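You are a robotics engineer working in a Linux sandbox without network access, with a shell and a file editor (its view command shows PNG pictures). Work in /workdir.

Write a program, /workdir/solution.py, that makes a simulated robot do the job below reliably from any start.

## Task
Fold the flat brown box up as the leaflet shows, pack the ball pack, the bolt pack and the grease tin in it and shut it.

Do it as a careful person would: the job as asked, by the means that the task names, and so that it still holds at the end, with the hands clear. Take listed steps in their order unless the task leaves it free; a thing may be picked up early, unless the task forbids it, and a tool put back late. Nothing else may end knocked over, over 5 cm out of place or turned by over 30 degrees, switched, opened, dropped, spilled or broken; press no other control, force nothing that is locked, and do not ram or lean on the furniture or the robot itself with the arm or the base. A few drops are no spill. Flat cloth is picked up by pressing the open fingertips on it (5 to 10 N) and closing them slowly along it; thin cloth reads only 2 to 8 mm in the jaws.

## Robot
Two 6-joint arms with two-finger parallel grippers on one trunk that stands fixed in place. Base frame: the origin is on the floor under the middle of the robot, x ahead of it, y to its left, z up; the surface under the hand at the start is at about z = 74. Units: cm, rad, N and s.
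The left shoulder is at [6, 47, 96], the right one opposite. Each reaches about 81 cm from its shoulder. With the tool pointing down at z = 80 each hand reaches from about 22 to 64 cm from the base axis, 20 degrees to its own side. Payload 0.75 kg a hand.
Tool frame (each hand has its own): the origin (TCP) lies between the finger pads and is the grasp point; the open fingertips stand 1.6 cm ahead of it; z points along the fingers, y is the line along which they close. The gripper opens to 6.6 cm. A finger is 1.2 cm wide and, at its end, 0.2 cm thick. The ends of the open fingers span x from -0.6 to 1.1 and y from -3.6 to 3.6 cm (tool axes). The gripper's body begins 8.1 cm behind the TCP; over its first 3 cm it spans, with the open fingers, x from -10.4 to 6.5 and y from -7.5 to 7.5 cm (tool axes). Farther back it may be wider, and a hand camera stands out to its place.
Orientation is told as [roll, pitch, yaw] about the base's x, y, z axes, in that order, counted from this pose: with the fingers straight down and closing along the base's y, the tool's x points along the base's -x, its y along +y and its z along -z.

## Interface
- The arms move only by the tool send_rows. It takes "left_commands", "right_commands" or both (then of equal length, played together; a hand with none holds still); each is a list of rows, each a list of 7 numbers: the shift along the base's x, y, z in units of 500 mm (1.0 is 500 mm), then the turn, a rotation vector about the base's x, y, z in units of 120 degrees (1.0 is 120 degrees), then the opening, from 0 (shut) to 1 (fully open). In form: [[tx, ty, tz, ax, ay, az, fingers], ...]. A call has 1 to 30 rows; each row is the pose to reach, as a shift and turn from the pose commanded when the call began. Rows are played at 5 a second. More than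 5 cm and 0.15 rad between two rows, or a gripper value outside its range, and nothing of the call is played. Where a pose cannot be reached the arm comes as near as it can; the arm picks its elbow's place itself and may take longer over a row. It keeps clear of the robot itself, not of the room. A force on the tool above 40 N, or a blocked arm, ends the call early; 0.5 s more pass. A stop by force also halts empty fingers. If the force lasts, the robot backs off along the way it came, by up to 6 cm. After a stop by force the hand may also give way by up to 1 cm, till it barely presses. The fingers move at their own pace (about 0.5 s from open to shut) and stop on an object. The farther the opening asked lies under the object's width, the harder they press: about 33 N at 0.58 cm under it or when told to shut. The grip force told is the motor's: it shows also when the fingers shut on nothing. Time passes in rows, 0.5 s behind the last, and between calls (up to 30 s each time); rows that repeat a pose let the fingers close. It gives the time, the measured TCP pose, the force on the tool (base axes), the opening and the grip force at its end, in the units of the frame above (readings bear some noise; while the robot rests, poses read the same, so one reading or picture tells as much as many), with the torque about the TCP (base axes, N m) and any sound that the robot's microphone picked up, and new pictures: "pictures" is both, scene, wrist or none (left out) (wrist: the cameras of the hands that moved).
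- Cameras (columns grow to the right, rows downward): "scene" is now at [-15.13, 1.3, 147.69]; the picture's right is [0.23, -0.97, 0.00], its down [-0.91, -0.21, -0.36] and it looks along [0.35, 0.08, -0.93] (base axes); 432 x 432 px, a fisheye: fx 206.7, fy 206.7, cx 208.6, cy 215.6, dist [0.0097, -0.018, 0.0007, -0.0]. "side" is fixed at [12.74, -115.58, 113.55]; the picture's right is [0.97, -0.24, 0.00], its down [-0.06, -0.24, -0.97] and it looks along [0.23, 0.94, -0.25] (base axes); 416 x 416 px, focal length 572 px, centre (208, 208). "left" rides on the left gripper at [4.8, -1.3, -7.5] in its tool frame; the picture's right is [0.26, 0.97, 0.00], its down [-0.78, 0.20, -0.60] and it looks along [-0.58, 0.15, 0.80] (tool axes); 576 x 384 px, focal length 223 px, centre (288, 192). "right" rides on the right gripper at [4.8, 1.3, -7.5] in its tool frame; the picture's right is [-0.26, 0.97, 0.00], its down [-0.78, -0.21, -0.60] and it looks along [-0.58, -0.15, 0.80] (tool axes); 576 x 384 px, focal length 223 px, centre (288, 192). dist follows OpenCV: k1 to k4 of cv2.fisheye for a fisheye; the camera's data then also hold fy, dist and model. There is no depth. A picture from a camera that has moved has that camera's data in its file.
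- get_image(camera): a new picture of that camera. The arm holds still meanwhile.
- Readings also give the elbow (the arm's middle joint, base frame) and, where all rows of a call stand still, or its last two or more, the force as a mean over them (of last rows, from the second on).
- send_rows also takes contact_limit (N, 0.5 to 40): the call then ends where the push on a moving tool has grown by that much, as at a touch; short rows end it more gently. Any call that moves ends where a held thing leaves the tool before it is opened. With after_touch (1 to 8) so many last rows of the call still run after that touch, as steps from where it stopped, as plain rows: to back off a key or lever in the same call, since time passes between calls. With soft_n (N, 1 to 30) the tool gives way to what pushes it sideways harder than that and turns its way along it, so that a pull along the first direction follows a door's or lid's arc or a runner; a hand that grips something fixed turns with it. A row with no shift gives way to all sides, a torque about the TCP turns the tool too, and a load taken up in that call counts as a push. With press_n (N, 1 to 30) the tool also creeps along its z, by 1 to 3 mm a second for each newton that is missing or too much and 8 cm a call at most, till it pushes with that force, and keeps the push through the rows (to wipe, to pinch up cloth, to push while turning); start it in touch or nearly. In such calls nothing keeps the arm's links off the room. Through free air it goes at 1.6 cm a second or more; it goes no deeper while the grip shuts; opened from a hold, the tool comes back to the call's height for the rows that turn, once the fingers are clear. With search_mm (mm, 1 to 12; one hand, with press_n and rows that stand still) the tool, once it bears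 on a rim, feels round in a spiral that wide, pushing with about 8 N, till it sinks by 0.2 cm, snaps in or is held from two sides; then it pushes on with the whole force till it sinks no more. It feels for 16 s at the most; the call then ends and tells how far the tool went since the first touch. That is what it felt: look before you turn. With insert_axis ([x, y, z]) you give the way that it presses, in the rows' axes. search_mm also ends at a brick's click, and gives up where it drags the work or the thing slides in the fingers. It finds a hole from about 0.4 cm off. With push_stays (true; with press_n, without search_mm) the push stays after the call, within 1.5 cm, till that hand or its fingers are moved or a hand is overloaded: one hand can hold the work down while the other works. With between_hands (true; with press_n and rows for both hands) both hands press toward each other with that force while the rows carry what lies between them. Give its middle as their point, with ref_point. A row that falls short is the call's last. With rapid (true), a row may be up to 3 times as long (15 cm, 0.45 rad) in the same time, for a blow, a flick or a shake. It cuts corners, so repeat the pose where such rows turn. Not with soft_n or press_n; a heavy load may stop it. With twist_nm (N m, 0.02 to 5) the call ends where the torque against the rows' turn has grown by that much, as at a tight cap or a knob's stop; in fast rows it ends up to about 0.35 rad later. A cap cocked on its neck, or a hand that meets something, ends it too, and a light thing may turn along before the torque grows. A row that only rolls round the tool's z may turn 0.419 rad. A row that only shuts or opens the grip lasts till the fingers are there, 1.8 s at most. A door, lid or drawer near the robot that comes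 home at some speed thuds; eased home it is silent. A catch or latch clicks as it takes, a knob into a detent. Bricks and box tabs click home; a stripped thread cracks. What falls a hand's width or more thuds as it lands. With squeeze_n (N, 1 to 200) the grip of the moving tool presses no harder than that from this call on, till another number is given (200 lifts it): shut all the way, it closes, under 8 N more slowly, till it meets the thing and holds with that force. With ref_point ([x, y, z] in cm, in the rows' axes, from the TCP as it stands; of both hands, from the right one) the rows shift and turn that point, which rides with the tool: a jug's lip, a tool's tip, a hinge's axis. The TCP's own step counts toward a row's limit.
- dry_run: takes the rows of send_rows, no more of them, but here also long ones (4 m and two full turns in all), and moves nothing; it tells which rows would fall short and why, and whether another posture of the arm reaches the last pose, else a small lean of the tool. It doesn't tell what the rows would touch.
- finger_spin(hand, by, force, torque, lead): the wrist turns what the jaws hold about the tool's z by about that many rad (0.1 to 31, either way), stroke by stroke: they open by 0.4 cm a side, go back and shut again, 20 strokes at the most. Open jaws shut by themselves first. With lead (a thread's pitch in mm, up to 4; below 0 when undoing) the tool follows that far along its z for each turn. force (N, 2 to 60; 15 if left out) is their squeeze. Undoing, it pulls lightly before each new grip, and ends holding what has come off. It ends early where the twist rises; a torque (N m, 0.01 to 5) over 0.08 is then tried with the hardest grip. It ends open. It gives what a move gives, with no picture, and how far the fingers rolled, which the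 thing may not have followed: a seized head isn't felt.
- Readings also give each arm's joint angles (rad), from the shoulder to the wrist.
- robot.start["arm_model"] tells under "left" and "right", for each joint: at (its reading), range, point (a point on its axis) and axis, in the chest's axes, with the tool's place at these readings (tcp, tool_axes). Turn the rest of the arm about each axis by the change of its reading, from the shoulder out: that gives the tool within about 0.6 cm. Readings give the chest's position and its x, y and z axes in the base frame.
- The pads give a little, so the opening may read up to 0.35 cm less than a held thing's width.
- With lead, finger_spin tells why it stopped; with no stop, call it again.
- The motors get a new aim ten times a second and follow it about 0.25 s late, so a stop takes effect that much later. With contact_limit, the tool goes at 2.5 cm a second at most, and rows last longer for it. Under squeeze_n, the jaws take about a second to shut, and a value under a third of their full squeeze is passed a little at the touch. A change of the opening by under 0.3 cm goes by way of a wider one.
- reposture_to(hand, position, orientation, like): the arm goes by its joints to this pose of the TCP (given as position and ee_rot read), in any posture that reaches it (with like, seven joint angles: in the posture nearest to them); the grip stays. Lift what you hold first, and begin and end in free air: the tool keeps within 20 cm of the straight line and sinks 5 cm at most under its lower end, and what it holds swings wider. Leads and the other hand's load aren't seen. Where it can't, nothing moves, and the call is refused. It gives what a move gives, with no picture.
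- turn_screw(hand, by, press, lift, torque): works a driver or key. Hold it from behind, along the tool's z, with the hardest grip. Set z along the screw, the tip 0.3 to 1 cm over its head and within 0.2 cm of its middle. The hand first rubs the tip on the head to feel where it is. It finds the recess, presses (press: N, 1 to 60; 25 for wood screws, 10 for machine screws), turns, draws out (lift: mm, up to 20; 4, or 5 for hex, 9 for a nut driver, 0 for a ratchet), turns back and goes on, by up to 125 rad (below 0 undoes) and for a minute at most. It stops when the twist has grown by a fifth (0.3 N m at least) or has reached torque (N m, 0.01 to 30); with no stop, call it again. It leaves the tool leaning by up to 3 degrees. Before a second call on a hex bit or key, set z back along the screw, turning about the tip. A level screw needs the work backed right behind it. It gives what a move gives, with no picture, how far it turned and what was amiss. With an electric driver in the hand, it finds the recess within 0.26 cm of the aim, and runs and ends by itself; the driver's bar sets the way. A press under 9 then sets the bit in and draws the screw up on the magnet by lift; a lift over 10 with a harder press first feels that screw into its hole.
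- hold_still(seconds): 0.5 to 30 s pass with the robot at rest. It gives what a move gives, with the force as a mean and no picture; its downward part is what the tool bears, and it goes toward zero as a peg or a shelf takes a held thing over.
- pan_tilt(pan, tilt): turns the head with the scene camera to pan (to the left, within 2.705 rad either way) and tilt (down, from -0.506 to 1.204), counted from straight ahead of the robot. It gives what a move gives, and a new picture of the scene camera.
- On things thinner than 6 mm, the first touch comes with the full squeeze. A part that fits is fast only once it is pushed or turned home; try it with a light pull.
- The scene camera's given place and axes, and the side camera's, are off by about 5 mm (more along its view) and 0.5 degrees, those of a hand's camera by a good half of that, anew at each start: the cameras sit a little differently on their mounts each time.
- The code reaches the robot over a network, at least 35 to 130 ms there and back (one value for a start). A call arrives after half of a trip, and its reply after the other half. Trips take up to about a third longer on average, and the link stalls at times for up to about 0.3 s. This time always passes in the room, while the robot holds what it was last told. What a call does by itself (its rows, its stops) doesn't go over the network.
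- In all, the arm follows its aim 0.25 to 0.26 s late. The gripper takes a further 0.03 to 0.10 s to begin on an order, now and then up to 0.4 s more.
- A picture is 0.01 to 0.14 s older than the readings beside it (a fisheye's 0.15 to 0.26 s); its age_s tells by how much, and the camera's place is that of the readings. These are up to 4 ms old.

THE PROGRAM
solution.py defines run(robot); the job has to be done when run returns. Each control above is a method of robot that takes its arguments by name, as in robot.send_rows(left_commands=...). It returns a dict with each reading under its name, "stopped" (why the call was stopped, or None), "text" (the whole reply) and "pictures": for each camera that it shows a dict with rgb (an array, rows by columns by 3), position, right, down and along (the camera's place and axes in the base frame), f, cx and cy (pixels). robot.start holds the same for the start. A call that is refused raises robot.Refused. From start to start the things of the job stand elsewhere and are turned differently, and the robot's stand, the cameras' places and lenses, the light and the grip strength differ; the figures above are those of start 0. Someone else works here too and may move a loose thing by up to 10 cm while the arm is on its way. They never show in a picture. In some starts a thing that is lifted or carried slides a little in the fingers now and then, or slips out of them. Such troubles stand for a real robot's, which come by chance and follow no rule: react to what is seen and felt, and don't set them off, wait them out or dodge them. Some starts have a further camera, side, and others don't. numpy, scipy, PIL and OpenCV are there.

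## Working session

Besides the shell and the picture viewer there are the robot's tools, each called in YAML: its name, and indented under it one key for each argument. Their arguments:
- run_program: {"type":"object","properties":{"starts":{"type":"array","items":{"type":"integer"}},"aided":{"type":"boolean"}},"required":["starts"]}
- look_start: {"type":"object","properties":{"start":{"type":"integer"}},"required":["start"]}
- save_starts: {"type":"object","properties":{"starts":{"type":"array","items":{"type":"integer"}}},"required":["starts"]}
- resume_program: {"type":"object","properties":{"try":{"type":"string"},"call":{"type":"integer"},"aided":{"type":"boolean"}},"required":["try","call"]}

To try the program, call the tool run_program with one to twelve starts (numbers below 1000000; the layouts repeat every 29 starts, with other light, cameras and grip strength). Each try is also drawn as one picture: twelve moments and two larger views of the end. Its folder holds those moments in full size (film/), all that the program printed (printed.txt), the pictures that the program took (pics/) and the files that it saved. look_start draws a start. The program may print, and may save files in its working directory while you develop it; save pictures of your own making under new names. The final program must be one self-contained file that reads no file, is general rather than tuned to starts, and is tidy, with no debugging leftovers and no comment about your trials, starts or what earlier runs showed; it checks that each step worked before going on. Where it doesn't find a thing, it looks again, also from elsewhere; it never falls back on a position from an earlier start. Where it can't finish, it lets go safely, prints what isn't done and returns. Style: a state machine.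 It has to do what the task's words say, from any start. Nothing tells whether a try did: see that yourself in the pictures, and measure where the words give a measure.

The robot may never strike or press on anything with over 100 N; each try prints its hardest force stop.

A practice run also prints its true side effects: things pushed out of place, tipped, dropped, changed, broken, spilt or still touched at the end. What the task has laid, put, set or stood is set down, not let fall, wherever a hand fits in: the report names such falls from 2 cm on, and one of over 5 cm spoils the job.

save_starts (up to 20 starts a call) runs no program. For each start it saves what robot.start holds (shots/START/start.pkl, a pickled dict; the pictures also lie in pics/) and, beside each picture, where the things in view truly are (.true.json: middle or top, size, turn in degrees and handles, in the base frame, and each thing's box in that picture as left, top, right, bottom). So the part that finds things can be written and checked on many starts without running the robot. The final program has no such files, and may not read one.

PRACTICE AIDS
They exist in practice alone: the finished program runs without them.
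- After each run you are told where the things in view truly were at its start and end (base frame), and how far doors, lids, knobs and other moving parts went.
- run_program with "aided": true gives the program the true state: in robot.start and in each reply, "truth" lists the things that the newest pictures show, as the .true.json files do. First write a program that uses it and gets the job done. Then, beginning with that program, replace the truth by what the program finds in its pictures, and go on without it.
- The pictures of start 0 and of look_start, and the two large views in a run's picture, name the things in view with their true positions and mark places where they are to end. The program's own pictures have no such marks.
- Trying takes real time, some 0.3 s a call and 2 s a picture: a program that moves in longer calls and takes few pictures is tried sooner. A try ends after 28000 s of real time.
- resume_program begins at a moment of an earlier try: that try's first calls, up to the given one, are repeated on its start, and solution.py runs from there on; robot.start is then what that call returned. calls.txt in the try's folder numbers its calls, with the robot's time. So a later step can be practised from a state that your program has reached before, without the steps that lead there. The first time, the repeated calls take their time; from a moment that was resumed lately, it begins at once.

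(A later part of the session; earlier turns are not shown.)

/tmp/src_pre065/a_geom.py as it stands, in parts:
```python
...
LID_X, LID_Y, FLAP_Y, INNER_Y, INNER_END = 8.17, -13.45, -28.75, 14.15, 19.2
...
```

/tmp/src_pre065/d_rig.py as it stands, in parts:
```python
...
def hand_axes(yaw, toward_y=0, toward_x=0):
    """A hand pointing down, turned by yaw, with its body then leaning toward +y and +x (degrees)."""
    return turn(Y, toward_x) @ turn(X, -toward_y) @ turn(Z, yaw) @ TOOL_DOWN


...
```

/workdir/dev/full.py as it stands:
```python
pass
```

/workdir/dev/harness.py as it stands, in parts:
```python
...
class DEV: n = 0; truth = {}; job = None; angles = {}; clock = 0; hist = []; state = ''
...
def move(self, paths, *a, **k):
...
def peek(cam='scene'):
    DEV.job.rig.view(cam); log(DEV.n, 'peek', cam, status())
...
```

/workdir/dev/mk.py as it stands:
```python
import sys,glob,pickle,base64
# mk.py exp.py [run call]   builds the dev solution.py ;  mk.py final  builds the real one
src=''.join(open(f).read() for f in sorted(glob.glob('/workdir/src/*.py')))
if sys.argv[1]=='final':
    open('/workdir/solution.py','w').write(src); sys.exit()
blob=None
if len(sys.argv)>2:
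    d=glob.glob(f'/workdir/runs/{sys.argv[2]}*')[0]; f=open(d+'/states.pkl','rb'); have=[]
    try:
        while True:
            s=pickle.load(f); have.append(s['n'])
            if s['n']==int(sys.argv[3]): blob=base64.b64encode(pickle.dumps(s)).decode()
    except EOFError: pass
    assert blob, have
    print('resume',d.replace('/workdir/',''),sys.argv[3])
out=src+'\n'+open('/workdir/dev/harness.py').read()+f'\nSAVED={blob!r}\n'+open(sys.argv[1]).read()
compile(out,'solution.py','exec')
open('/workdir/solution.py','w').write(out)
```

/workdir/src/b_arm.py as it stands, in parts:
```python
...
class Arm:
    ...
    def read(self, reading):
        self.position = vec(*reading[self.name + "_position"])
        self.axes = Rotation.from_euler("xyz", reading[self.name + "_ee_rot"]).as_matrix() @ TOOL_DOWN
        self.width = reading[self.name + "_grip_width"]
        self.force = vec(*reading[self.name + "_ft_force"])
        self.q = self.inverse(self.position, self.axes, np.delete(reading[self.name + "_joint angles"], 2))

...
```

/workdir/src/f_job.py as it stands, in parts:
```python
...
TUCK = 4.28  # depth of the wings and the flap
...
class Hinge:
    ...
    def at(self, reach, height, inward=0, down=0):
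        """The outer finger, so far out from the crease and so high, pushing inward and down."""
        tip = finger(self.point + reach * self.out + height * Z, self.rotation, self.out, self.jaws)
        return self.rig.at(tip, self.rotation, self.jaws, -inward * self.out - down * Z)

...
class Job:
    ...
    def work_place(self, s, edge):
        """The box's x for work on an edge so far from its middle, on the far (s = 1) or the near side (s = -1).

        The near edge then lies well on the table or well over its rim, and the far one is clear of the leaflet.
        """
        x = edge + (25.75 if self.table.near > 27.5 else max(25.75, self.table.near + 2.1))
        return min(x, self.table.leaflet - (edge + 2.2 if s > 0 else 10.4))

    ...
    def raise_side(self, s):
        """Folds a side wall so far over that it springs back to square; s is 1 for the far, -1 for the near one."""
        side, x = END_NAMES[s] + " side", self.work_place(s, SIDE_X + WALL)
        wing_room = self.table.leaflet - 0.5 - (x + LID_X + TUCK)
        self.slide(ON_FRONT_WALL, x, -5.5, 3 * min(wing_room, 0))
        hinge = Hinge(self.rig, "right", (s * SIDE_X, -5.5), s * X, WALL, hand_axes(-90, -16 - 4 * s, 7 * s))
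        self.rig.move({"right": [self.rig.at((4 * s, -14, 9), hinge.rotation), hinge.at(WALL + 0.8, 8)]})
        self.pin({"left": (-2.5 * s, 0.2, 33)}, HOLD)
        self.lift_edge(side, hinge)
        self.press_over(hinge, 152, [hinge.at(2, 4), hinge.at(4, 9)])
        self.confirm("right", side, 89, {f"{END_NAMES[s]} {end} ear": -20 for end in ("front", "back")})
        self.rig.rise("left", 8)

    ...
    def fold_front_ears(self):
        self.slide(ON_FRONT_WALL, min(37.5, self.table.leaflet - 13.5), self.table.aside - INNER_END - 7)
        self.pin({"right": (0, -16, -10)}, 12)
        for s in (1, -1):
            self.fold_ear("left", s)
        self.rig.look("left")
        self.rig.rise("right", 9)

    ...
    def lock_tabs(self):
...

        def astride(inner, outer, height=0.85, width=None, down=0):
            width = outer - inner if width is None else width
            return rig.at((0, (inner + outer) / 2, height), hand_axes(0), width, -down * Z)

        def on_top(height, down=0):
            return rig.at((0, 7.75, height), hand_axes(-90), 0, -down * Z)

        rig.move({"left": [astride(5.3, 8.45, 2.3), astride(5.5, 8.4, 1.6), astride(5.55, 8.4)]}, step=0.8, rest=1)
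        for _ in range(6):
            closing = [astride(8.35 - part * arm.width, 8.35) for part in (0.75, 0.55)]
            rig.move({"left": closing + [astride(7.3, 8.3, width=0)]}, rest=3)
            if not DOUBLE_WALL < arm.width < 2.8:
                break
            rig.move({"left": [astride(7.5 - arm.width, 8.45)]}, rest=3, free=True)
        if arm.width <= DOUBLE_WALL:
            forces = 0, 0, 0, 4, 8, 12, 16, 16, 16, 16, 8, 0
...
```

```bash
cd /workdir && python3 - <<'EOF'
def sub(path, a, b, n=1):
    s=open(path).read(); assert s.count(a)==n,(path,a,s.count(a)); open(path,'w').write(s.replace(a,b))
F='src/f_job.py'
sub(F,"(edge + 2.2 if s > 0 else 10.4)","(edge + 3 if s > 0 else 10.4)")
sub(F,"self.table.leaflet - 0.5 - (x + LID_X + TUCK)","self.table.leaflet - 1.2 - (x + LID_X + TUCK)")
sub(F,"self.table.leaflet - 13.5","self.table.leaflet - 14.2")
EOF
for n in 49 53; do awk '/== roll the front/{p=1} /== fold the far wing/{p=0} p' runs/065_start$n/log.txt | sed -E 's/ (FS|NS|FBE|NBE|FFE|NFE)=[-0-9/]+//g' | cut -c1-150 | head -16; done; cat dev/e30.py | head -30; ls dev
```

```text
== roll the front wall over the ears 214 t=387
215 t=390 |l [-0.16 15.28 5.04] d[-0.16 0.10 0.17] e0.3 F[-3 2 3] w2.99
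216 t=394 |l [0.43 7.67 5.21] d[0.43 0.22 -0.07] e0.7 F[0 3 7] w2.83
217 t=396 |l [0.10 7.28 4.33] d[0.10 -0.14 0.06] e1.0 F[-1 2 8] w2.44
218 t=399 |r [0.13 -14.22 10.24] d[0.13 -0.22 0.24] e0.2 F[4 3 -1] w6.56
219 t=401 |l [0.24 6.49 3.24] d[0.24 -0.27 0.26] e0.4 F[-4 6 7] w3.27
220 peek scene est[38.1 -2.0] 0.5 T[38.1 -2.4 74.1] 1 FW=58/88 WT=58/97 IW=58/32
== lock its tabs 220 t=401
221 t=403 |l [0.28 6.93 1.09] d[0.28 -0.05 0.24] e0.6 F[-1 1 5] w2.85
222 t=405 |l [0.20 7.51 1.26] d[0.20 -0.29 0.41] e0.6 F[1 -4 -1] w1.41
223 t=406 |l [0.04 7.45 0.85] d[0.04 0.18 0.00] e0.4 F[-4 6 2] w2.35
224 t=409 |l [-0.01 7.46 0.90] d[-0.01 -0.34 0.05] e0.4 F[4 -8 -2] w0.84
225   ! heard: click, click
225 t=412 |l [-0.26 7.82 0.42] d[-0.26 0.02 -0.53] e1.0 F[-1 -1 -3] w0.90
226 t=413 |r [-0.23 -15.81 1.90] d[-0.23 0.19 0.03] e0.1 F[0 0 2] w6.56
227 see right 1 est[37.9 -2.0] 0.5 T[37.8 -2.1 74.3] 1 FW=90/90 WT=90/82 IW=90/99
== roll the front wall over the ears 209 t=392
210 t=396 |l [0.08 15.23 4.93] d[0.08 0.04 0.06] e0.3 F[-4 1 2] w3.01
211 t=400 |l [0.04 7.68 5.20] d[0.04 0.22 -0.08] e0.9 F[-0 3 7] w2.76
212 t=403 |l [0.03 7.58 4.19] d[0.03 0.16 -0.08] e0.6 F[-1 0 6] w2.23
213 t=406 |r [0.30 -14.15 10.17] d[0.30 -0.15 0.17] e0.6 F[5 5 -2] w6.54
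214 t=408 |l [-0.15 6.72 3.16] d[-0.15 -0.04 0.18] e0.3 F[-6 5 6] w3.26
215 peek scene est[37.9 0.4] -1.5 T[37.8 0.6 74.1] -1 FW=58/88 WT=58/97 IW=58/34
== lock its tabs 215 t=408
216   ! stopped in row 5 (left hand): the held thing left the tool; the commanded pose is now the measured one
217 t=411 |l [0.12 6.78 1.55] d[0.12 -0.20 0.70] e0.7 F[-4 3 5] w2.88
217 t=411 |l [0.12 6.78 1.55] d[0.12 -0.20 0.70] e0.7 F[-4 3 5] w2.88
218 t=413 |l [0.12 7.14 1.84] d[0.12 -0.66 0.99] e1.3 F[4 -5 -0] w1.59
219 t=415 |l [0.20 7.08 1.48] d[0.20 -0.10 0.63] e0.6 F[-3 4 4] w2.56
220 t=417 |l [0.13 7.42 1.44] d[0.13 -0.38 0.59] e1.0 F[2 -4 1] w0.83
221   ! heard: click, click
221 t=420 |l [-0.34 8.02 0.50] d[-0.34 0.22 -0.45] e0.8 F[3 -3 -5] w0.90
def experiment(j):
    rig=j.rig; arm=j.arms['right']
    rig.move({'right':[Goal(vec(34,-14,88),hand_axes(-90,-12,-7),OPEN)]},rest=1,free=True)
    for yaw,ly,lx in ((0,-12,-7),(0,-12,-4),(0,-12,0),(-8,-12,-7),(0,0,-7),(0,-25,-7)):
        R=turn(Z,yaw)@hand_axes(-90,ly,lx); out=[]
        rows=[]
        xs=np.arange(25.5,19,-0.5)
        for x in xs:
            tip=finger(vec(x,-11,TABLE),R,-X); tcp=tip-R@TIP
            rows.append([*map(float,(tcp-arm.command.tip)/50),*map(float,rotvec(R@arm.command.rotation.T)/np.radians(120)),1.0])
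        r=j.robot._r.dry_run(right_commands=rows)
        print(yaw,ly,lx,[(k+1,float(x)) for k,x in enumerate(xs)][::4],r['text'][:700])
base.py
box.py
clear.py
e1.py
e10.py
e11.py
e12.py
e13.py
e14.py
e15.py
e16.py
e17.py
e18.py
e19.py
e2.py
e20.py
e21.py
e22.py
e23.py
e24.py
e25.py
e26.py
e27.py
e3.py
e30.py
e4.py
e5.py
e6.py
e7.py
e8.py
e9.py
fake.py
flatfit.py
full.py
gauge.py
harness.py
hid.py
itemeval.py
items_sheet.py
itemset.py
kin.py
lagfit.py
lay.py
lf.sh
lg.sh
lidv.py
loc.py
loc2.py
lt.sh
mk.py
ov.py
pic.py
plans.py
pry.py
pry2.py
sm.sh
t1.py
t2.py
tab.py
```

```bash
cd /workdir && cat > dev/e31.py <<'EOF'
FILM = ('x',)
def experiment(j):
    DEV.state = 'x'; rig = j.rig
    def astride(inner, outer, height=0.85, width=None, down=0):
        width = outer - inner if width is None else width
        return rig.at((0, (inner + outer) / 2, height), hand_axes(0), width, -down * Z)
    peek('left')
    for g in (astride(5.3, 8.45, 2.3), astride(5.4, 8.42, 1.95), astride(5.5, 8.4, 1.6), astride(5.52, 8.4, 1.25), astride(5.55, 8.4)):
        rig.move({'left': [g]}, step=0.8, rest=0)
EOF
python3 dev/mk.py dev/e31.py 065_start56 212
```

```text
resume runs/065_start56 212
```

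resume_program:
  try: "runs/065_start56"
  call: 212
  aided: true

```text
start 56: the program ran to its end; ended at 406 s after 6 calls; force stops 0; side effects: kit box is still touched; kit box front is still touched; kit box inner is still touched; picture: runs/066_start56/film.png
truly, at the start (base frame, cm): flat brown box middle [39.2, -19.1, 74.1], turned -167.0 degrees; ball pack middle [30.9, 19.4, 75.0], turned 7.0 degrees; flat brown box inside top [39.3, -19.2, 74.3], turned -167.0 degrees; bolt pack middle [48.7, 10.9, 75.0], turned -26.0 degrees; grease tin middle [48.8, 1.8, 75.0], turned -12.0 degrees; flat brown box right side middle [28.2, -21.7, 74.1], turned to 0.0 degrees (shut 90.0, open 0.0); flat brown box front wall middle [36.7, -8.5, 74.1], turned to -0.0 degrees (shut 90.0, open 0.0); flat brown box back wall middle [41.7, -29.6, 74.1], turned to -0.0 degrees (shut 90.0, open 0.0); flat brown box left side middle [50.2, -16.5, 74.1], turned to -0.0 degrees (shut 90.0, open 0.0); flat brown box wall top middle [36.0, -5.6, 74.1], turned to -0.0 degrees (shut 90.0, open 0.0); flat brown box right front ear middle [25.7, -11.2, 74.1], turned to -0.0 degrees (shut 90.0, open 0.0); flat brown box right back ear middle [30.7, -32.2, 74.1], turned to 0.0 degrees (shut 90.0, open 0.0); flat brown box inner wall middle [35.3, -2.8, 74.1], turned to -0.0 degrees (shut 90.0, open 0.0); flat brown box left front ear middle [47.7, -6.0, 74.1], turned to -0.0 degrees (shut 90.0, open 0.0); flat brown box left back ear middle [52.7, -26.9, 74.1], turned to 0.0 degrees (shut 90.0, open 0.0); flat brown box lid middle [44.1, -39.6, 74.1], turned to 0.0 degrees (shut 90.0, open 0.0)
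truly, at the end (base frame, cm): flat brown box middle [37.4, -1.1, 74.2], turned -179.0 degrees; ball pack middle [30.7, 25.4, 75.0], turned -89.0 degrees; flat brown box inside top [37.4, -1.3, 74.3], turned -179.0 degrees; bolt pack middle [48.9, 25.3, 75.0], turned -90.0 degrees; grease tin middle [40.0, 25.2, 75.0], turned -43.0 degrees; flat brown box inner wall middle [37.3, 5.3, 77.5], turned to 87.8 degrees (shut 90.0, open 0.0); flat brown box front wall middle [37.2, 7.1, 76.8], turned to 87.2 degrees (shut 90.0, open 0.0); flat brown box wall top middle [37.2, 7.0, 79.6], turned to 63.3 degrees (shut 90.0, open 0.0); flat brown box right front ear middle [31.5, 6.6, 76.8], turned to 89.5 degrees (shut 90.0, open 0.0); flat brown box left front ear middle [42.9, 6.9, 76.8], turned to 89.5 degrees (shut 90.0, open 0.0); flat brown box right side middle [28.8, -1.4, 76.8], turned to 90.0 degrees (shut 90.0, open 0.0); flat brown box left side middle [46.1, -0.9, 76.8], turned to 90.3 degrees (shut 90.0, open 0.0); flat brown box right back ear middle [31.9, -9.4, 76.8], turned to 84.9 degrees (shut 90.0, open 0.0); flat brown box left back ear middle [43.4, -9.1, 76.8], turned to 85.1 degrees (shut 90.0, open 0.0); flat brown box back wall middle [37.7, -12.0, 74.2], turned to -0.1 degrees (shut 90.0, open 0.0); flat brown box lid flap middle [38.2, -32.1, 74.2], turned to 0.2 degrees (shut 90.0, open 0.0)
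truly, parts that move: flat brown box right side turns from 90 (shut) to 0 (open) degrees: 0 at the start, 0 to 152 on the way, 90 at the end; flat brown box front wall turns from 90 (shut) to 0 (open) degrees: -0 at the start, -0.9 to 90.5 on the way, 87.2 at the end; flat brown box back wall turns from 90 (shut) to 0 (open) degrees: -0 at the start, -2 to 1 on the way, -0.1 at the end; flat brown box left side turns from 90 (shut) to 0 (open) degrees: -0 at the start, -0 to 158.2 on the way, 90.3 at the end; flat brown box wall top turns from 90 (shut) to 0 (open) degrees: -0 at the start, -0.3 to 97.8 on the way, 63.3 at the end; flat brown box right front ear turns from 90 (shut) to 0 (open) degrees: -0 at the start, -49 to 144.7 on the way, 89.5 at the end; flat brown box right back ear turns from 90 (shut) to 0 (open) degrees: 0 at the start, -49 to 145.5 on the way, 84.9 at the end; flat brown box inner wall turns from 90 (shut) to 0 (open) degrees: -0 at the start, -0 to 87.8 on the way, 87.8 at the end
```

```bash
cd /workdir && sed -E 's/ (FS|NS|FBE|NBE|FFE|NFE)=[-0-9/]+//g' runs/066_start56/log.txt | cut -c1-150; ls runs/066_start56/pics; python3 dev/ov.py 066 3 420 $(ls runs/066_start56/pics | grep left.png | sed 's/.png//' | tail -6 | sed 's/$/:140,60,440,330/')
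```

```text
213 peek left est[37.6 -1.8] 1.6 T[37.5 -1.3 74.2] 2 FW=58/88 WT=58/97 IW=58/49
214 t=401 |l [-0.64 7.11 1.49] d[-0.64 0.23 -0.81] e1.3 F[-5 6 5] w3.13
      est[37.6 -1.8] 1.6 T[37.5 -1.3 74.1] 2 FW=58/89 WT=58/97 IW=58/55
215 t=403 |l [-0.74 7.32 0.56] d[-0.74 0.41 -1.39] e2.1 F[0 1 2] w3.24
      est[37.6 -1.8] 1.6 T[37.4 -1.1 74.5] 1 tilt2 FW=58/87 WT=58/66 IW=58/85
216 t=404 |l [-0.75 7.33 0.47] d[-0.75 0.38 -1.13] e2.0 F[1 -3 6] w3.18
      est[37.6 -1.8] 1.6 T[37.4 -1.1 74.4] 1 tilt2 FW=58/87 WT=58/65 IW=58/86
217 t=405 |l [-0.74 7.32 0.44] d[-0.74 0.36 -0.81] e2.0 F[0 -0 8] w3.18
      est[37.6 -1.8] 1.6 T[37.4 -1.1 74.3] 1 tilt1 FW=58/87 WT=58/64 IW=58/86
218 t=406 |l [-0.71 7.28 0.34] d[-0.71 0.30 -0.51] e1.7 F[-1 2 14] w3.14
      est[37.6 -1.8] 1.6 T[37.4 -1.1 74.2] 1 FW=58/87 WT=58/63 IW=58/88
END 218 t=406 est[37.6 -1.8] 1.6 T[37.4 -1.1 74.2] 1 FW=58/87 WT=58/63 IW=58/88
252_scene.json
252_scene.png
253_left.json
253_left.png
254_left.json
254_left.png
255_left.json
255_left.png
256_left.json
256_left.png
257_left.json
257_left.png
258_left.json
258_left.png
```

View /workdir/v/o.png

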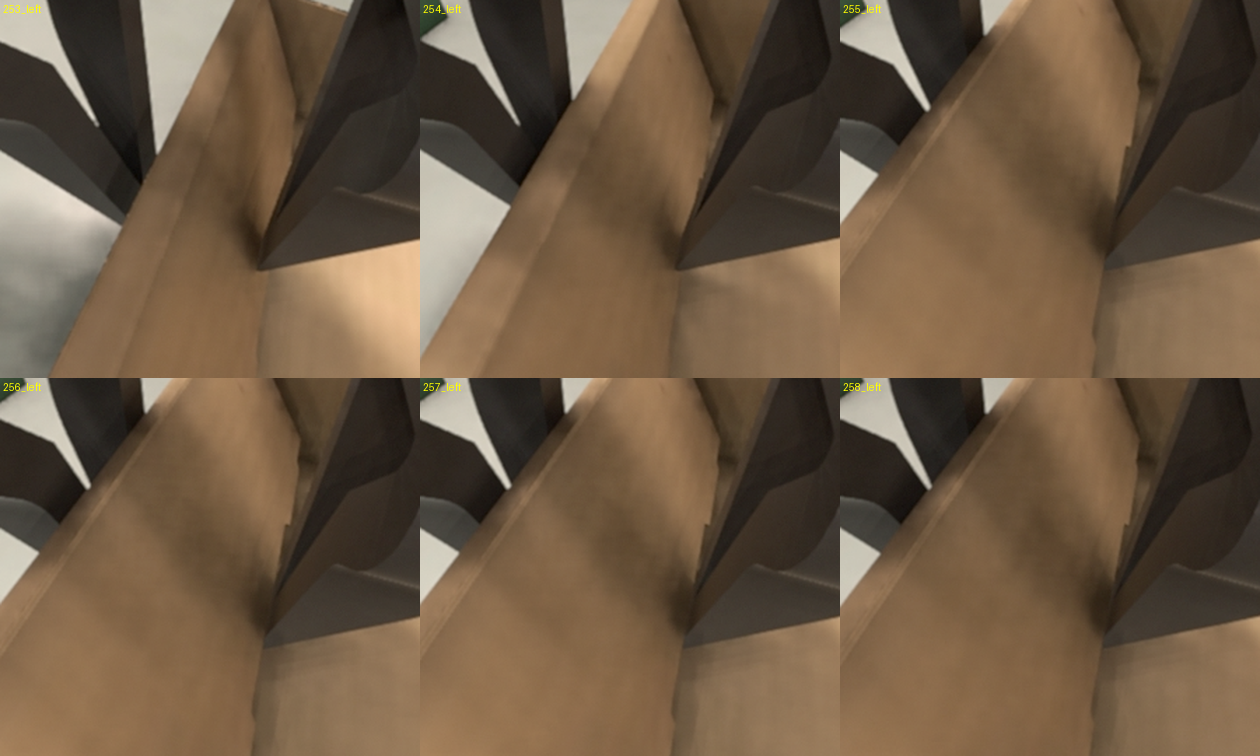

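```bash
cd /workdir && python3 - <<'EOF'
def sub(path, a, b, n=1):
    s=open(path).read(); assert s.count(a)==n,(path,a,s.count(a)); open(path,'w').write(s.replace(a,b))
F='src/f_job.py'
sub(F,"def astride(inner, outer, height=0.85, width=None, down=0):","def astride(inner, outer, height=1.15, width=None, down=0):")
sub(F,"astride(5.5, 8.4, 1.6), astride(5.55, 8.4)]","astride(5.5, 8.4, 1.6), astride(5.6, 8.4)]")
EOF
python3 dev/mk.py dev/full.py
```

```text
(no output)
```

run_program:
  starts: [78,79,82,85,58,59,60,65,67,69,70,80]
  aided: true

```text
start 78: the program ran to its end; ended at 835 s after 465 calls; force stops 0; side effects: none; picture: runs/067_start78/film.png
truly, at the start (base frame, cm): flat brown box middle [43.7, -23.2, 74.1], turned 156.0 degrees; ball pack middle [66.2, 11.2, 75.0], turned 110.0 degrees; flat brown box inside top [43.7, -23.4, 74.3], turned 156.0 degrees; bolt pack middle [52.9, -0.8, 75.0], turned 49.0 degrees; grease tin middle [56.5, 10.2, 75.0], turned -149.0 degrees; flat brown box back wall middle [39.3, -33.1, 74.1], turned to -0.0 degrees (shut 90.0, open 0.0); flat brown box left back ear middle [49.7, -37.6, 74.1], turned to 0.0 degrees (shut 90.0, open 0.0); flat brown box lid middle [35.1, -42.5, 74.1], turned to -0.0 degrees (shut 90.0, open 0.0); flat brown box left side middle [54.1, -27.8, 74.1], turned to -0.0 degrees (shut 90.0, open 0.0); flat brown box left lid wing middle [44.4, -47.0, 74.1], turned to 0.0 degrees (shut 90.0, open 0.0); flat brown box right back ear middle [29.0, -28.5, 74.1], turned to 0.0 degrees (shut 90.0, open 0.0); flat brown box right side middle [33.4, -18.6, 74.1], turned to -0.0 degrees (shut 90.0, open 0.0); flat brown box right lid wing middle [25.6, -38.7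, 74.1], turned to 0.0 degrees (shut 90.0, open 0.0); flat brown box front wall middle [48.1, -13.3, 74.1], turned to -0.0 degrees (shut 90.0, open 0.0); flat brown box lid flap middle [31.1, -51.5, 74.1], turned to 0.0 degrees (shut 90.0, open 0.0); flat brown box left front ear middle [58.4, -18.0, 74.1], turned to -0.0 degrees (shut 90.0, open 0.0)
truly, at the end (base frame, cm): flat brown box middle [37.7, -4.0, 74.1], turned -173.0 degrees; ball pack middle [34.3, -1.4, 75.3], turned 97.0 degrees; flat brown box inside top [37.7, -4.2, 74.3], turned -173.0 degrees; bolt pack middle [40.3, -0.9, 75.3], turned 99.0 degrees; grease tin middle [38.0, -7.4, 75.3], turned 172.0 degrees; flat brown box wall top middle [36.7, 3.8, 79.5], turned to 88.7 degrees (shut 90.0, open 0.0); flat brown box front wall middle [36.7, 4.1, 76.8], turned to 89.5 degrees (shut 90.0, open 0.0); flat brown box right back ear middle [33.0, -12.5, 76.8], turned to 90.0 degrees (shut 90.0, open 0.0); flat brown box back wall middle [38.7, -12.1, 76.8], turned to 90.4 degrees (shut 90.0, open 0.0); flat brown box left front ear middle [42.4, 4.5, 76.8], turned to 89.6 degrees (shut 90.0, open 0.0); flat brown box inner wall middle [36.8, 3.4, 76.9], turned to 90.5 degrees (shut 90.0, open 0.0); flat brown box lid flap middle [36.8, 3.1, 76.6], turned to 88.2 degrees (shut 90.0, open 0.0); flat brown box right front ear middle [31.0, 3.1, 76.8], turned to 89.6 degrees (shut 90.0, open 0.0); flat brown box left back ear middle [44.4, -11.0, 76.8], turned to 90.0 degrees (shut 90.0, open 0.0); flat brown box lid middle [37.8, -4.4, 79.1], turned to 92.0 degrees (shut 90.0, open 0.0); flat brown box right lid wing middle [29.5, -5.2, 77.1], turned to 88.0 degrees (shut 90.0, open 0.0)
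truly, parts that move: flat brown box back wall turns from 90 (shut) to 0 (open) degrees: -0 at the start, -1 to 90.5 on the way, 90.4 at the end; flat brown box left back ear turns from 90 (shut) to 0 (open) degrees: 0 at the start, -67.2 to 144.7 on the way, 90 at the end; flat brown box lid turns from 90 (shut) to 0 (open) degrees: -0 at the start, -0.9 to 92 on the way, 92 at the end; flat brown box left side turns from 90 (shut) to 0 (open) degrees: -0 at the start, -0 to 158 on the way, 89.5 at the end; flat brown box left lid wing turns from 90 (shut) to 0 (open) degrees: 0 at the start, 0 to 112 on the way, 88 at the end; flat brown box right back ear turns from 90 (shut) to 0 (open) degrees: 0 at the start, -50.7 to 145.2 on the way, 90 at the end; flat brown box right side turns from 90 (shut) to 0 (open) degrees: -0 at the start, -1.2 to 152.5 on the way, 89.5 at the end; flat brown box right lid wing turns from 90 (shut) to 0 (open) degrees: 0 at the start, -2.4 to 116.5 on the way, 88 at the end
The box is folded, packed and shut.

start 79: the program ran to its end; ended at 803 s after 437 calls; force stops 0; side effects: none; picture: runs/067_start79/film.png
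truly, at the start (base frame, cm): flat brown box middle [43.5, -19.5, 74.1], turned 161.0 degrees; ball pack middle [44.4, 12.3, 75.0], turned 61.0 degrees; flat brown box inside top [43.4, -19.7, 74.3], turned 161.0 degrees; bolt pack middle [51.4, 23.3, 75.0], turned -80.0 degrees; grease tin middle [54.1, 11.0, 75.0], turned -128.0 degrees; flat brown box right side middle [32.8, -15.9, 74.1], turned to -0.0 degrees (shut 90.0, open 0.0); flat brown box right back ear middle [29.3, -26.0, 74.2], turned to 0.0 degrees (shut 90.0, open 0.0); flat brown box back wall middle [40.0, -29.8, 74.1], turned to -0.0 degrees (shut 90.0, open 0.0); flat brown box right front ear middle [36.3, -5.7, 74.1], turned to -0.0 degrees (shut 90.0, open 0.0); flat brown box front wall middle [47.0, -9.3, 74.1], turned to -0.0 degrees (shut 90.0, open 0.0); flat brown box right lid wing middle [26.8, -36.5, 74.1], turned to 0.0 degrees (shut 90.0, open 0.0); flat brown box lid middle [36.6, -39.5, 74.1], turned to 0.0 degrees (shut 90.0, open 0.0); flat brown box left side middle [54.2, -23.2, 74.1], turned to -0.0 degrees (shut 90.0, open 0.0); flat brown box left back ear middle [50.7, -33.4, 74.2], turned to 0.0 degrees (shut 90.0, open 0.0); flat brown box wall top middle [47.9, -6.5, 74.1], turned to 0.0 degrees (shut 90.0, open 0.0); flat brown box inner wall middle [48.9, -3.7, 74.1], turned to 0.0 degrees (shut 90.0, open 0.0)
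truly, at the end (base frame, cm): flat brown box middle [38.2, -3.2, 74.1], turned -173.0 degrees; ball pack middle [34.9, -0.8, 75.3], turned 95.0 degrees; flat brown box inside top [38.2, -3.4, 74.3], turned -173.0 degrees; bolt pack middle [41.0, -0.1, 75.3], turned -82.0 degrees; grease tin middle [38.6, -6.5, 75.3], turned -137.0 degrees; flat brown box wall top middle [37.2, 4.6, 79.5], turned to 89.0 degrees (shut 90.0, open 0.0); flat brown box front wall middle [37.2, 4.9, 76.8], turned to 89.5 degrees (shut 90.0, open 0.0); flat brown box left front ear middle [42.9, 5.2, 76.8], turned to 89.6 degrees (shut 90.0, open 0.0); flat brown box right back ear middle [33.4, -11.7, 76.8], turned to 90.0 degrees (shut 90.0, open 0.0); flat brown box inner wall middle [37.3, 4.2, 76.8], turned to 90.2 degrees (shut 90.0, open 0.0); flat brown box back wall middle [39.2, -11.3, 76.8], turned to 90.4 degrees (shut 90.0, open 0.0); flat brown box lid flap middle [37.3, 3.9, 76.6], turned to 88.3 degrees (shut 90.0, open 0.0); flat brown box right front ear middle [31.5, 3.9, 76.8], turned to 89.6 degrees (shut 90.0, open 0.0); flat brown box left back ear middle [44.8, -10.3, 76.8], turned to 90.0 degrees (shut 90.0, open 0.0); flat brown box lid middle [38.2, -3.7, 79.1], turned to 92.0 degrees (shut 90.0, open 0.0); flat brown box right lid wing middle [30.0, -4.4, 77.1], turned to 88.0 degrees (shut 90.0, open 0.0)
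truly, parts that move: flat brown box right side turns from 90 (shut) to 0 (open) degrees: -0 at the start, -0 to 152.9 on the way, 89.5 at the end; flat brown box right back ear turns from 90 (shut) to 0 (open) degrees: 0 at the start, -52.4 to 144.7 on the way, 90 at the end; flat brown box back wall turns from 90 (shut) to 0 (open) degrees: -0 at the start, -0.5 to 90.5 on the way, 90.4 at the end; flat brown box right front ear turns from 90 (shut) to 0 (open) degrees: -0 at the start, -52.4 to 144.5 on the way, 89.6 at the end; flat brown box front wall turns from 90 (shut) to 0 (open) degrees: -0 at the start, -0.3 to 90.5 on the way, 89.5 at the end; flat brown box right lid wing turns from 90 (shut) to 0 (open) degrees: 0 at the start, 0 to 113.5 on the way, 88 at the end; flat brown box lid turns from 90 (shut) to 0 (open) degrees: 0 at the start, -1 to 92 on the way, 92 at the end; flat brown box left side turns from 90 (shut) to 0 (open) degrees: -0 at the start, -0 to 158.1 on the way, 89.5 at the end
The box is folded, packed and shut.

start 82: the program ran to its end; ended at 843 s after 454 calls; force stops 0; side effects: none; picture: runs/067_start82/film.png
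truly, at the start (base frame, cm): flat brown box middle [29.1, -10.4, 74.1], turned 178.0 degrees; ball pack middle [37.6, 21.3, 75.0], turned -36.0 degrees; flat brown box inside top [29.1, -10.6, 74.3], turned 178.0 degrees; bolt pack middle [28.4, 16.9, 75.0], turned 145.0 degrees; grease tin middle [48.0, 25.9, 75.0], turned -176.0 degrees; flat brown box left side middle [40.4, -10.9, 74.1], turned to -0.0 degrees (shut 90.0, open 0.0); flat brown box back wall middle [28.6, -21.3, 74.1], turned to -0.0 degrees (shut 90.0, open 0.0); flat brown box left back ear middle [39.9, -21.6, 74.1], turned to 0.0 degrees (shut 90.0, open 0.0); flat brown box front wall middle [29.5, 0.4, 74.1], turned to -0.0 degrees (shut 90.0, open 0.0); flat brown box left front ear middle [40.8, -0.1, 74.1], turned to -0.0 degrees (shut 90.0, open 0.0); flat brown box wall top middle [29.6, 3.4, 74.1], turned to -0.0 degrees (shut 90.0, open 0.0); leaflet middle [59.7, -14.0, 87.3], turned -90.0 degrees; flat brown box inner wall middle [29.7, 6.3, 74.1], turned to -0.0 degrees (shut 90.0, open 0.0); flat brown box lid middle [28.2, -31.5, 74.1], turned to 0.0 degrees (shut 90.0, open 0.0); flat brown box left lid wing middle [38.4, -32.3, 74.1], turned to 0.0 degrees (shut 90.0, open 0.0); glue stick middle [65.0, 16.0, 78.8], turned -90.0 degrees
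truly, at the end (base frame, cm): flat brown box middle [38.0, -3.4, 74.1], turned -176.0 degrees; ball pack middle [35.0, -0.7, 75.3], turned -89.0 degrees; flat brown box inside top [38.0, -3.5, 74.3], turned -176.0 degrees; bolt pack middle [41.0, -0.4, 75.3], turned 92.0 degrees; grease tin middle [38.1, -6.4, 75.3], turned -171.0 degrees; flat brown box wall top middle [37.5, 4.5, 79.5], turned to 88.8 degrees (shut 90.0, open 0.0); flat brown box front wall middle [37.5, 4.8, 76.8], turned to 89.5 degrees (shut 90.0, open 0.0); flat brown box inner wall middle [37.5, 4.1, 76.9], turned to 90.4 degrees (shut 90.0, open 0.0); flat brown box back wall middle [38.6, -11.5, 76.8], turned to 90.5 degrees (shut 90.0, open 0.0); flat brown box left front ear middle [43.2, 4.8, 76.8], turned to 89.6 degrees (shut 90.0, open 0.0); flat brown box lid flap middle [37.5, 3.7, 76.6], turned to 88.2 degrees (shut 90.0, open 0.0); masking tape middle [62.0, 29.0, 75.2], turned -90.0 degrees; flat brown box left back ear middle [44.3, -10.8, 76.8], turned to 90.0 degrees (shut 90.0, open 0.0); stapler arm middle [63.5, -49.1, 78.1], turned to -0.0 degrees (shut 0.0, open 9.0); leaflet middle [59.9, -14.0, 87.3], turned -90.0 degrees; glue stick middle [65.0, 16.0, 78.8], turned -90.0 degrees
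truly, parts that move: flat brown box left side turns from 90 (shut) to 0 (open) degrees: -0 at the start, -0 to 158.4 on the way, 89.6 at the end; flat brown box back wall turns from 90 (shut) to 0 (open) degrees: -0 at the start, -2.4 to 90.5 on the way, 90.5 at the end; flat brown box left back ear turns from 90 (shut) to 0 (open) degrees: 0 at the start, -69.6 to 144.9 on the way, 90 at the end; flat brown box front wall turns from 90 (shut) to 0 (open) degrees: -0 at the start, -0.3 to 90.5 on the way, 89.5 at the end; flat brown box left front ear turns from 90 (shut) to 0 (open) degrees: -0 at the start, -70.2 to 144.1 on the way, 89.6 at the end; flat brown box wall top turns from 90 (shut) to 0 (open) degrees: -0 at the start, -0.3 to 97.2 on the way, 88.8 at the end; flat brown box inner wall turns from 90 (shut) to 0 (open) degrees: -0 at the start, -0 to 100.5 on the way, 90.4 at the end; flat brown box lid turns from 90 (shut) to 0 (open) degrees: 0 at the start, -0.9 to 92 on the way, 92 at the end
The box is folded, packed and shut.

start 85: the program ran to its end; ended at 818 s after 437 calls; force stops 0; side effects: none; picture: runs/067_start85/film.png
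truly, at the start (base frame, cm): flat brown box middle [39.2, -19.1, 74.1], turned -167.0 degrees; ball pack middle [30.9, 19.4, 75.0], turned 7.0 degrees; flat brown box inside top [39.3, -19.3, 74.3], turned -167.0 degrees; bolt pack middle [48.7, 10.9, 75.0], turned -26.0 degrees; grease tin middle [48.8, 1.8, 75.0], turned -12.0 degrees; flat brown box right front ear middle [25.7, -11.2, 74.1], turned to -0.0 degrees (shut 90.0, open 0.0); flat brown box front wall middle [36.7, -8.6, 74.1], turned to -0.0 degrees (shut 90.0, open 0.0); flat brown box right side middle [28.2, -21.7, 74.1], turned to 0.0 degrees (shut 90.0, open 0.0); flat brown box wall top middle [36.0, -5.6, 74.1], turned to -0.0 degrees (shut 90.0, open 0.0); flat brown box inner wall middle [35.3, -2.8, 74.1], turned to -0.0 degrees (shut 90.0, open 0.0); flat brown box right back ear middle [30.7, -32.2, 74.1], turned to 0.0 degrees (shut 90.0, open 0.0); flat brown box back wall middle [41.7, -29.6, 74.1], turned to -0.0 degrees (shut 90.0, open 0.0); flat brown box left front ear middle [47.7, -6.0, 74.1], turned to -0.0 degrees (shut 90.0, open 0.0); flat brown box left side middle [50.2, -16.5, 74.1], turned to -0.0 degrees (shut 90.0, open 0.0); flat brown box left back ear middle [52.7, -26.9, 74.1], turned to 0.0 degrees (shut 90.0, open 0.0); flat brown box lid middle [44.1, -39.6, 74.1], turned to 0.0 degrees (shut 90.0, open 0.0)
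truly, at the end (base frame, cm): flat brown box middle [38.5, -3.1, 74.1], turned -175.0 degrees; ball pack middle [35.3, -0.6, 75.3], turned -84.0 degrees; flat brown box inside top [38.5, -3.2, 74.3], turned -175.0 degrees; bolt pack middle [41.5, -0.1, 75.3], turned -86.0 degrees; grease tin middle [38.9, -6.3, 75.3], turned -22.0 degrees; flat brown box wall top middle [37.8, 4.7, 79.5], turned to 88.8 degrees (shut 90.0, open 0.0); flat brown box front wall middle [37.8, 5.1, 76.8], turned to 89.5 degrees (shut 90.0, open 0.0); flat brown box inner wall middle [37.8, 4.4, 76.9], turned to 90.4 degrees (shut 90.0, open 0.0); flat brown box left front ear middle [43.5, 5.3, 76.8], turned to 89.6 degrees (shut 90.0, open 0.0); flat brown box right front ear middle [32.1, 4.2, 76.8], turned to 89.6 degrees (shut 90.0, open 0.0); flat brown box lid flap middle [37.9, 4.0, 76.6], turned to 88.2 degrees (shut 90.0, open 0.0); flat brown box right back ear middle [33.5, -11.4, 76.8], turned to 90.0 degrees (shut 90.0, open 0.0); flat brown box back wall middle [39.3, -11.2, 76.8], turned to 90.4 degrees (shut 90.0, open 0.0); flat brown box left back ear middle [45.0, -10.3, 76.8], turned to 90.0 degrees (shut 90.0, open 0.0); flat brown box lid middle [38.6, -3.5, 79.1], turned to 92.0 degrees (shut 90.0, open 0.0); leaflet middle [69.7, -24.0, 87.3], turned -90.0 degrees
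truly, parts that move: flat brown box right front ear turns from 90 (shut) to 0 (open) degrees: -0 at the start, -50.9 to 144.9 on the way, 89.6 at the end; flat brown box front wall turns from 90 (shut) to 0 (open) degrees: -0 at the start, -0.1 to 90.5 on the way, 89.5 at the end; flat brown box right side turns from 90 (shut) to 0 (open) degrees: 0 at the start, 0 to 152.5 on the way, 89.5 at the end; flat brown box wall top turns from 90 (shut) to 0 (open) degrees: -0 at the start, -0.3 to 97.3 on the way, 88.8 at the end; flat brown box inner wall turns from 90 (shut) to 0 (open) degrees: -0 at the start, -0 to 109.3 on the way, 90.4 at the end; flat brown box right back ear turns from 90 (shut) to 0 (open) degrees: 0 at the start, -50.8 to 144.6 on the way, 90 at the end; flat brown box back wall turns from 90 (shut) to 0 (open) degrees: -0 at the start, -0.5 to 90.5 on the way, 90.4 at the end; flat brown box left front ear turns from 90 (shut) to 0 (open) degrees: -0 at the start, -69.8 to 144.9 on the way, 89.6 at the end
The box is folded, packed and shut.

start 58: the program ran to its end; ended at 779 s after 429 calls; force stops 0; side effects: none; picture: runs/067_start58/film.png
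truly, at the start (base frame, cm): flat brown box middle [39.0, -2.7, 74.1], turned 152.0 degrees; ball pack middle [36.6, 17.8, 75.0], turned -179.0 degrees; flat brown box inside top [38.9, -2.8, 74.3], turned 152.0 degrees; bolt pack middle [42.8, 33.6, 75.0], turned -44.0 degrees; grease tin middle [50.2, 20.5, 75.0], turned -164.0 degrees; flat brown box right back ear middle [24.0, -6.9, 74.1], turned to 0.0 degrees (shut 90.0, open 0.0); flat brown box right side middle [29.0, 2.7, 74.1], turned to -0.0 degrees (shut 90.0, open 0.0); flat brown box back wall middle [33.9, -12.2, 74.1], turned to -0.0 degrees (shut 90.0, open 0.0); flat brown box right front ear middle [34.1, 12.1, 74.1], turned to -0.0 degrees (shut 90.0, open 0.0); flat brown box right lid wing middle [19.9, -16.8, 74.1], turned to 0.0 degrees (shut 90.0, open 0.0); flat brown box lid middle [29.1, -21.3, 74.1], turned to -0.0 degrees (shut 90.0, open 0.0); flat brown box inner wall middle [46.9, 12.1, 74.1], turned to -0.0 degrees (shut 90.0, open 0.0); flat brown box front wall middle [44.1, 6.9, 74.1], turned to -0.0 degrees (shut 90.0, open 0.0); flat brown box wall top middle [45.5, 9.5, 74.1], turned to -0.0 degrees (shut 90.0, open 0.0); flat brown box left back ear middle [44.0, -17.5, 74.1], turned to 0.0 degrees (shut 90.0, open 0.0); flat brown box left side middle [49.0, -8.0, 74.1], turned to -0.0 degrees (shut 90.0, open 0.0)
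truly, at the end (base frame, cm): flat brown box middle [38.3, -3.5, 74.1], turned -174.0 degrees; ball pack middle [35.1, -1.0, 75.3], turned 95.0 degrees; flat brown box inside top [38.3, -3.7, 74.3], turned -174.0 degrees; bolt pack middle [41.2, -0.6, 75.3], turned -85.0 degrees; grease tin middle [38.5, -6.6, 75.3], turned -160.0 degrees; flat brown box wall top middle [37.5, 4.3, 79.5], turned to 88.5 degrees (shut 90.0, open 0.0); flat brown box front wall middle [37.5, 4.7, 76.8], turned to 89.5 degrees (shut 90.0, open 0.0); flat brown box left front ear middle [43.2, 4.9, 76.8], turned to 89.6 degrees (shut 90.0, open 0.0); flat brown box inner wall middle [37.6, 4.0, 76.9], turned to 90.7 degrees (shut 90.0, open 0.0); flat brown box right back ear middle [33.3, -11.8, 76.8], turned to 90.0 degrees (shut 90.0, open 0.0); flat brown box back wall middle [39.1, -11.6, 76.8], turned to 90.5 degrees (shut 90.0, open 0.0); flat brown box lid flap middle [37.6, 3.6, 76.6], turned to 88.2 degrees (shut 90.0, open 0.0); flat brown box right front ear middle [31.8, 3.8, 76.8], turned to 89.6 degrees (shut 90.0, open 0.0); flat brown box left back ear middle [44.7, -10.7, 76.8], turned to 90.0 degrees (shut 90.0, open 0.0); flat brown box lid middle [38.3, -3.9, 79.1], turned to 92.0 degrees (shut 90.0, open 0.0); flat brown box right lid wing middle [30.1, -4.5, 77.1], turned to 88.0 degrees (shut 90.0, open 0.0)
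truly, parts that move: flat brown box right back ear turns from 90 (shut) to 0 (open) degrees: 0 at the start, -57.3 to 145 on the way, 90 at the end; flat brown box right side turns from 90 (shut) to 0 (open) degrees: -0 at the start, -0 to 154.4 on the way, 89.6 at the end; flat brown box back wall turns from 90 (shut) to 0 (open) degrees: -0 at the start, -1.4 to 90.5 on the way, 90.5 at the end; flat brown box right front ear turns from 90 (shut) to 0 (open) degrees: -0 at the start, -57.3 to 144.8 on the way, 89.6 at the end; flat brown box right lid wing turns from 90 (shut) to 0 (open) degrees: 0 at the start, 0 to 115.2 on the way, 88 at the end; flat brown box lid turns from 90 (shut) to 0 (open) degrees: -0 at the start, -1.1 to 92 on the way, 92 at the end; flat brown box inner wall turns from 90 (shut) to 0 (open) degrees: -0 at the start, -0 to 109 on the way, 90.7 at the end; flat brown box front wall turns from 90 (shut) to 0 (open) degrees: -0 at the start, -0.8 to 90.5 on the way, 89.5 at the end
The box is folded, packed and shut.

start 59: the program ran to its end; ended at 812 s after 452 calls; force stops 0; side effects: none; picture: runs/067_start59/film.png
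truly, at the start (base frame, cm): flat brown box middle [38.9, -7.2, 74.1], turned 154.0 degrees; ball pack middle [30.5, 18.0, 75.0], turned -75.0 degrees; flat brown box inside top [38.8, -7.3, 74.3], turned 154.0 degrees; bolt pack middle [45.0, 20.7, 75.0], turned -58.0 degrees; grease tin middle [60.4, 14.5, 75.0], turned -17.0 degrees; flat brown box back wall middle [34.1, -16.9, 74.1], turned to -0.0 degrees (shut 90.0, open 0.0); flat brown box left back ear middle [44.3, -21.8, 74.1], turned to 0.0 degrees (shut 90.0, open 0.0); flat brown box left side middle [49.1, -12.1, 74.1], turned to -0.0 degrees (shut 90.0, open 0.0); flat brown box lid middle [29.6, -26.1, 74.1], turned to 0.0 degrees (shut 90.0, open 0.0); flat brown box inner wall middle [46.3, 7.9, 74.1], turned to -0.0 degrees (shut 90.0, open 0.0); flat brown box right back ear middle [24.0, -11.8, 74.1], turned to 0.0 degrees (shut 90.0, open 0.0); flat brown box left lid wing middle [38.6, -30.9, 74.1], turned to 0.0 degrees (shut 90.0, open 0.0); flat brown box right front ear middle [33.5, 7.5, 74.1], turned to -0.0 degrees (shut 90.0, open 0.0); flat brown box right side middle [28.7, -2.2, 74.1], turned to -0.0 degrees (shut 90.0, open 0.0); flat brown box wall top middle [45.0, 5.2, 74.1], turned to -0.0 degrees (shut 90.0, open 0.0); flat brown box front wall middle [43.7, 2.6, 74.1], turned to -0.0 degrees (shut 90.0, open 0.0)
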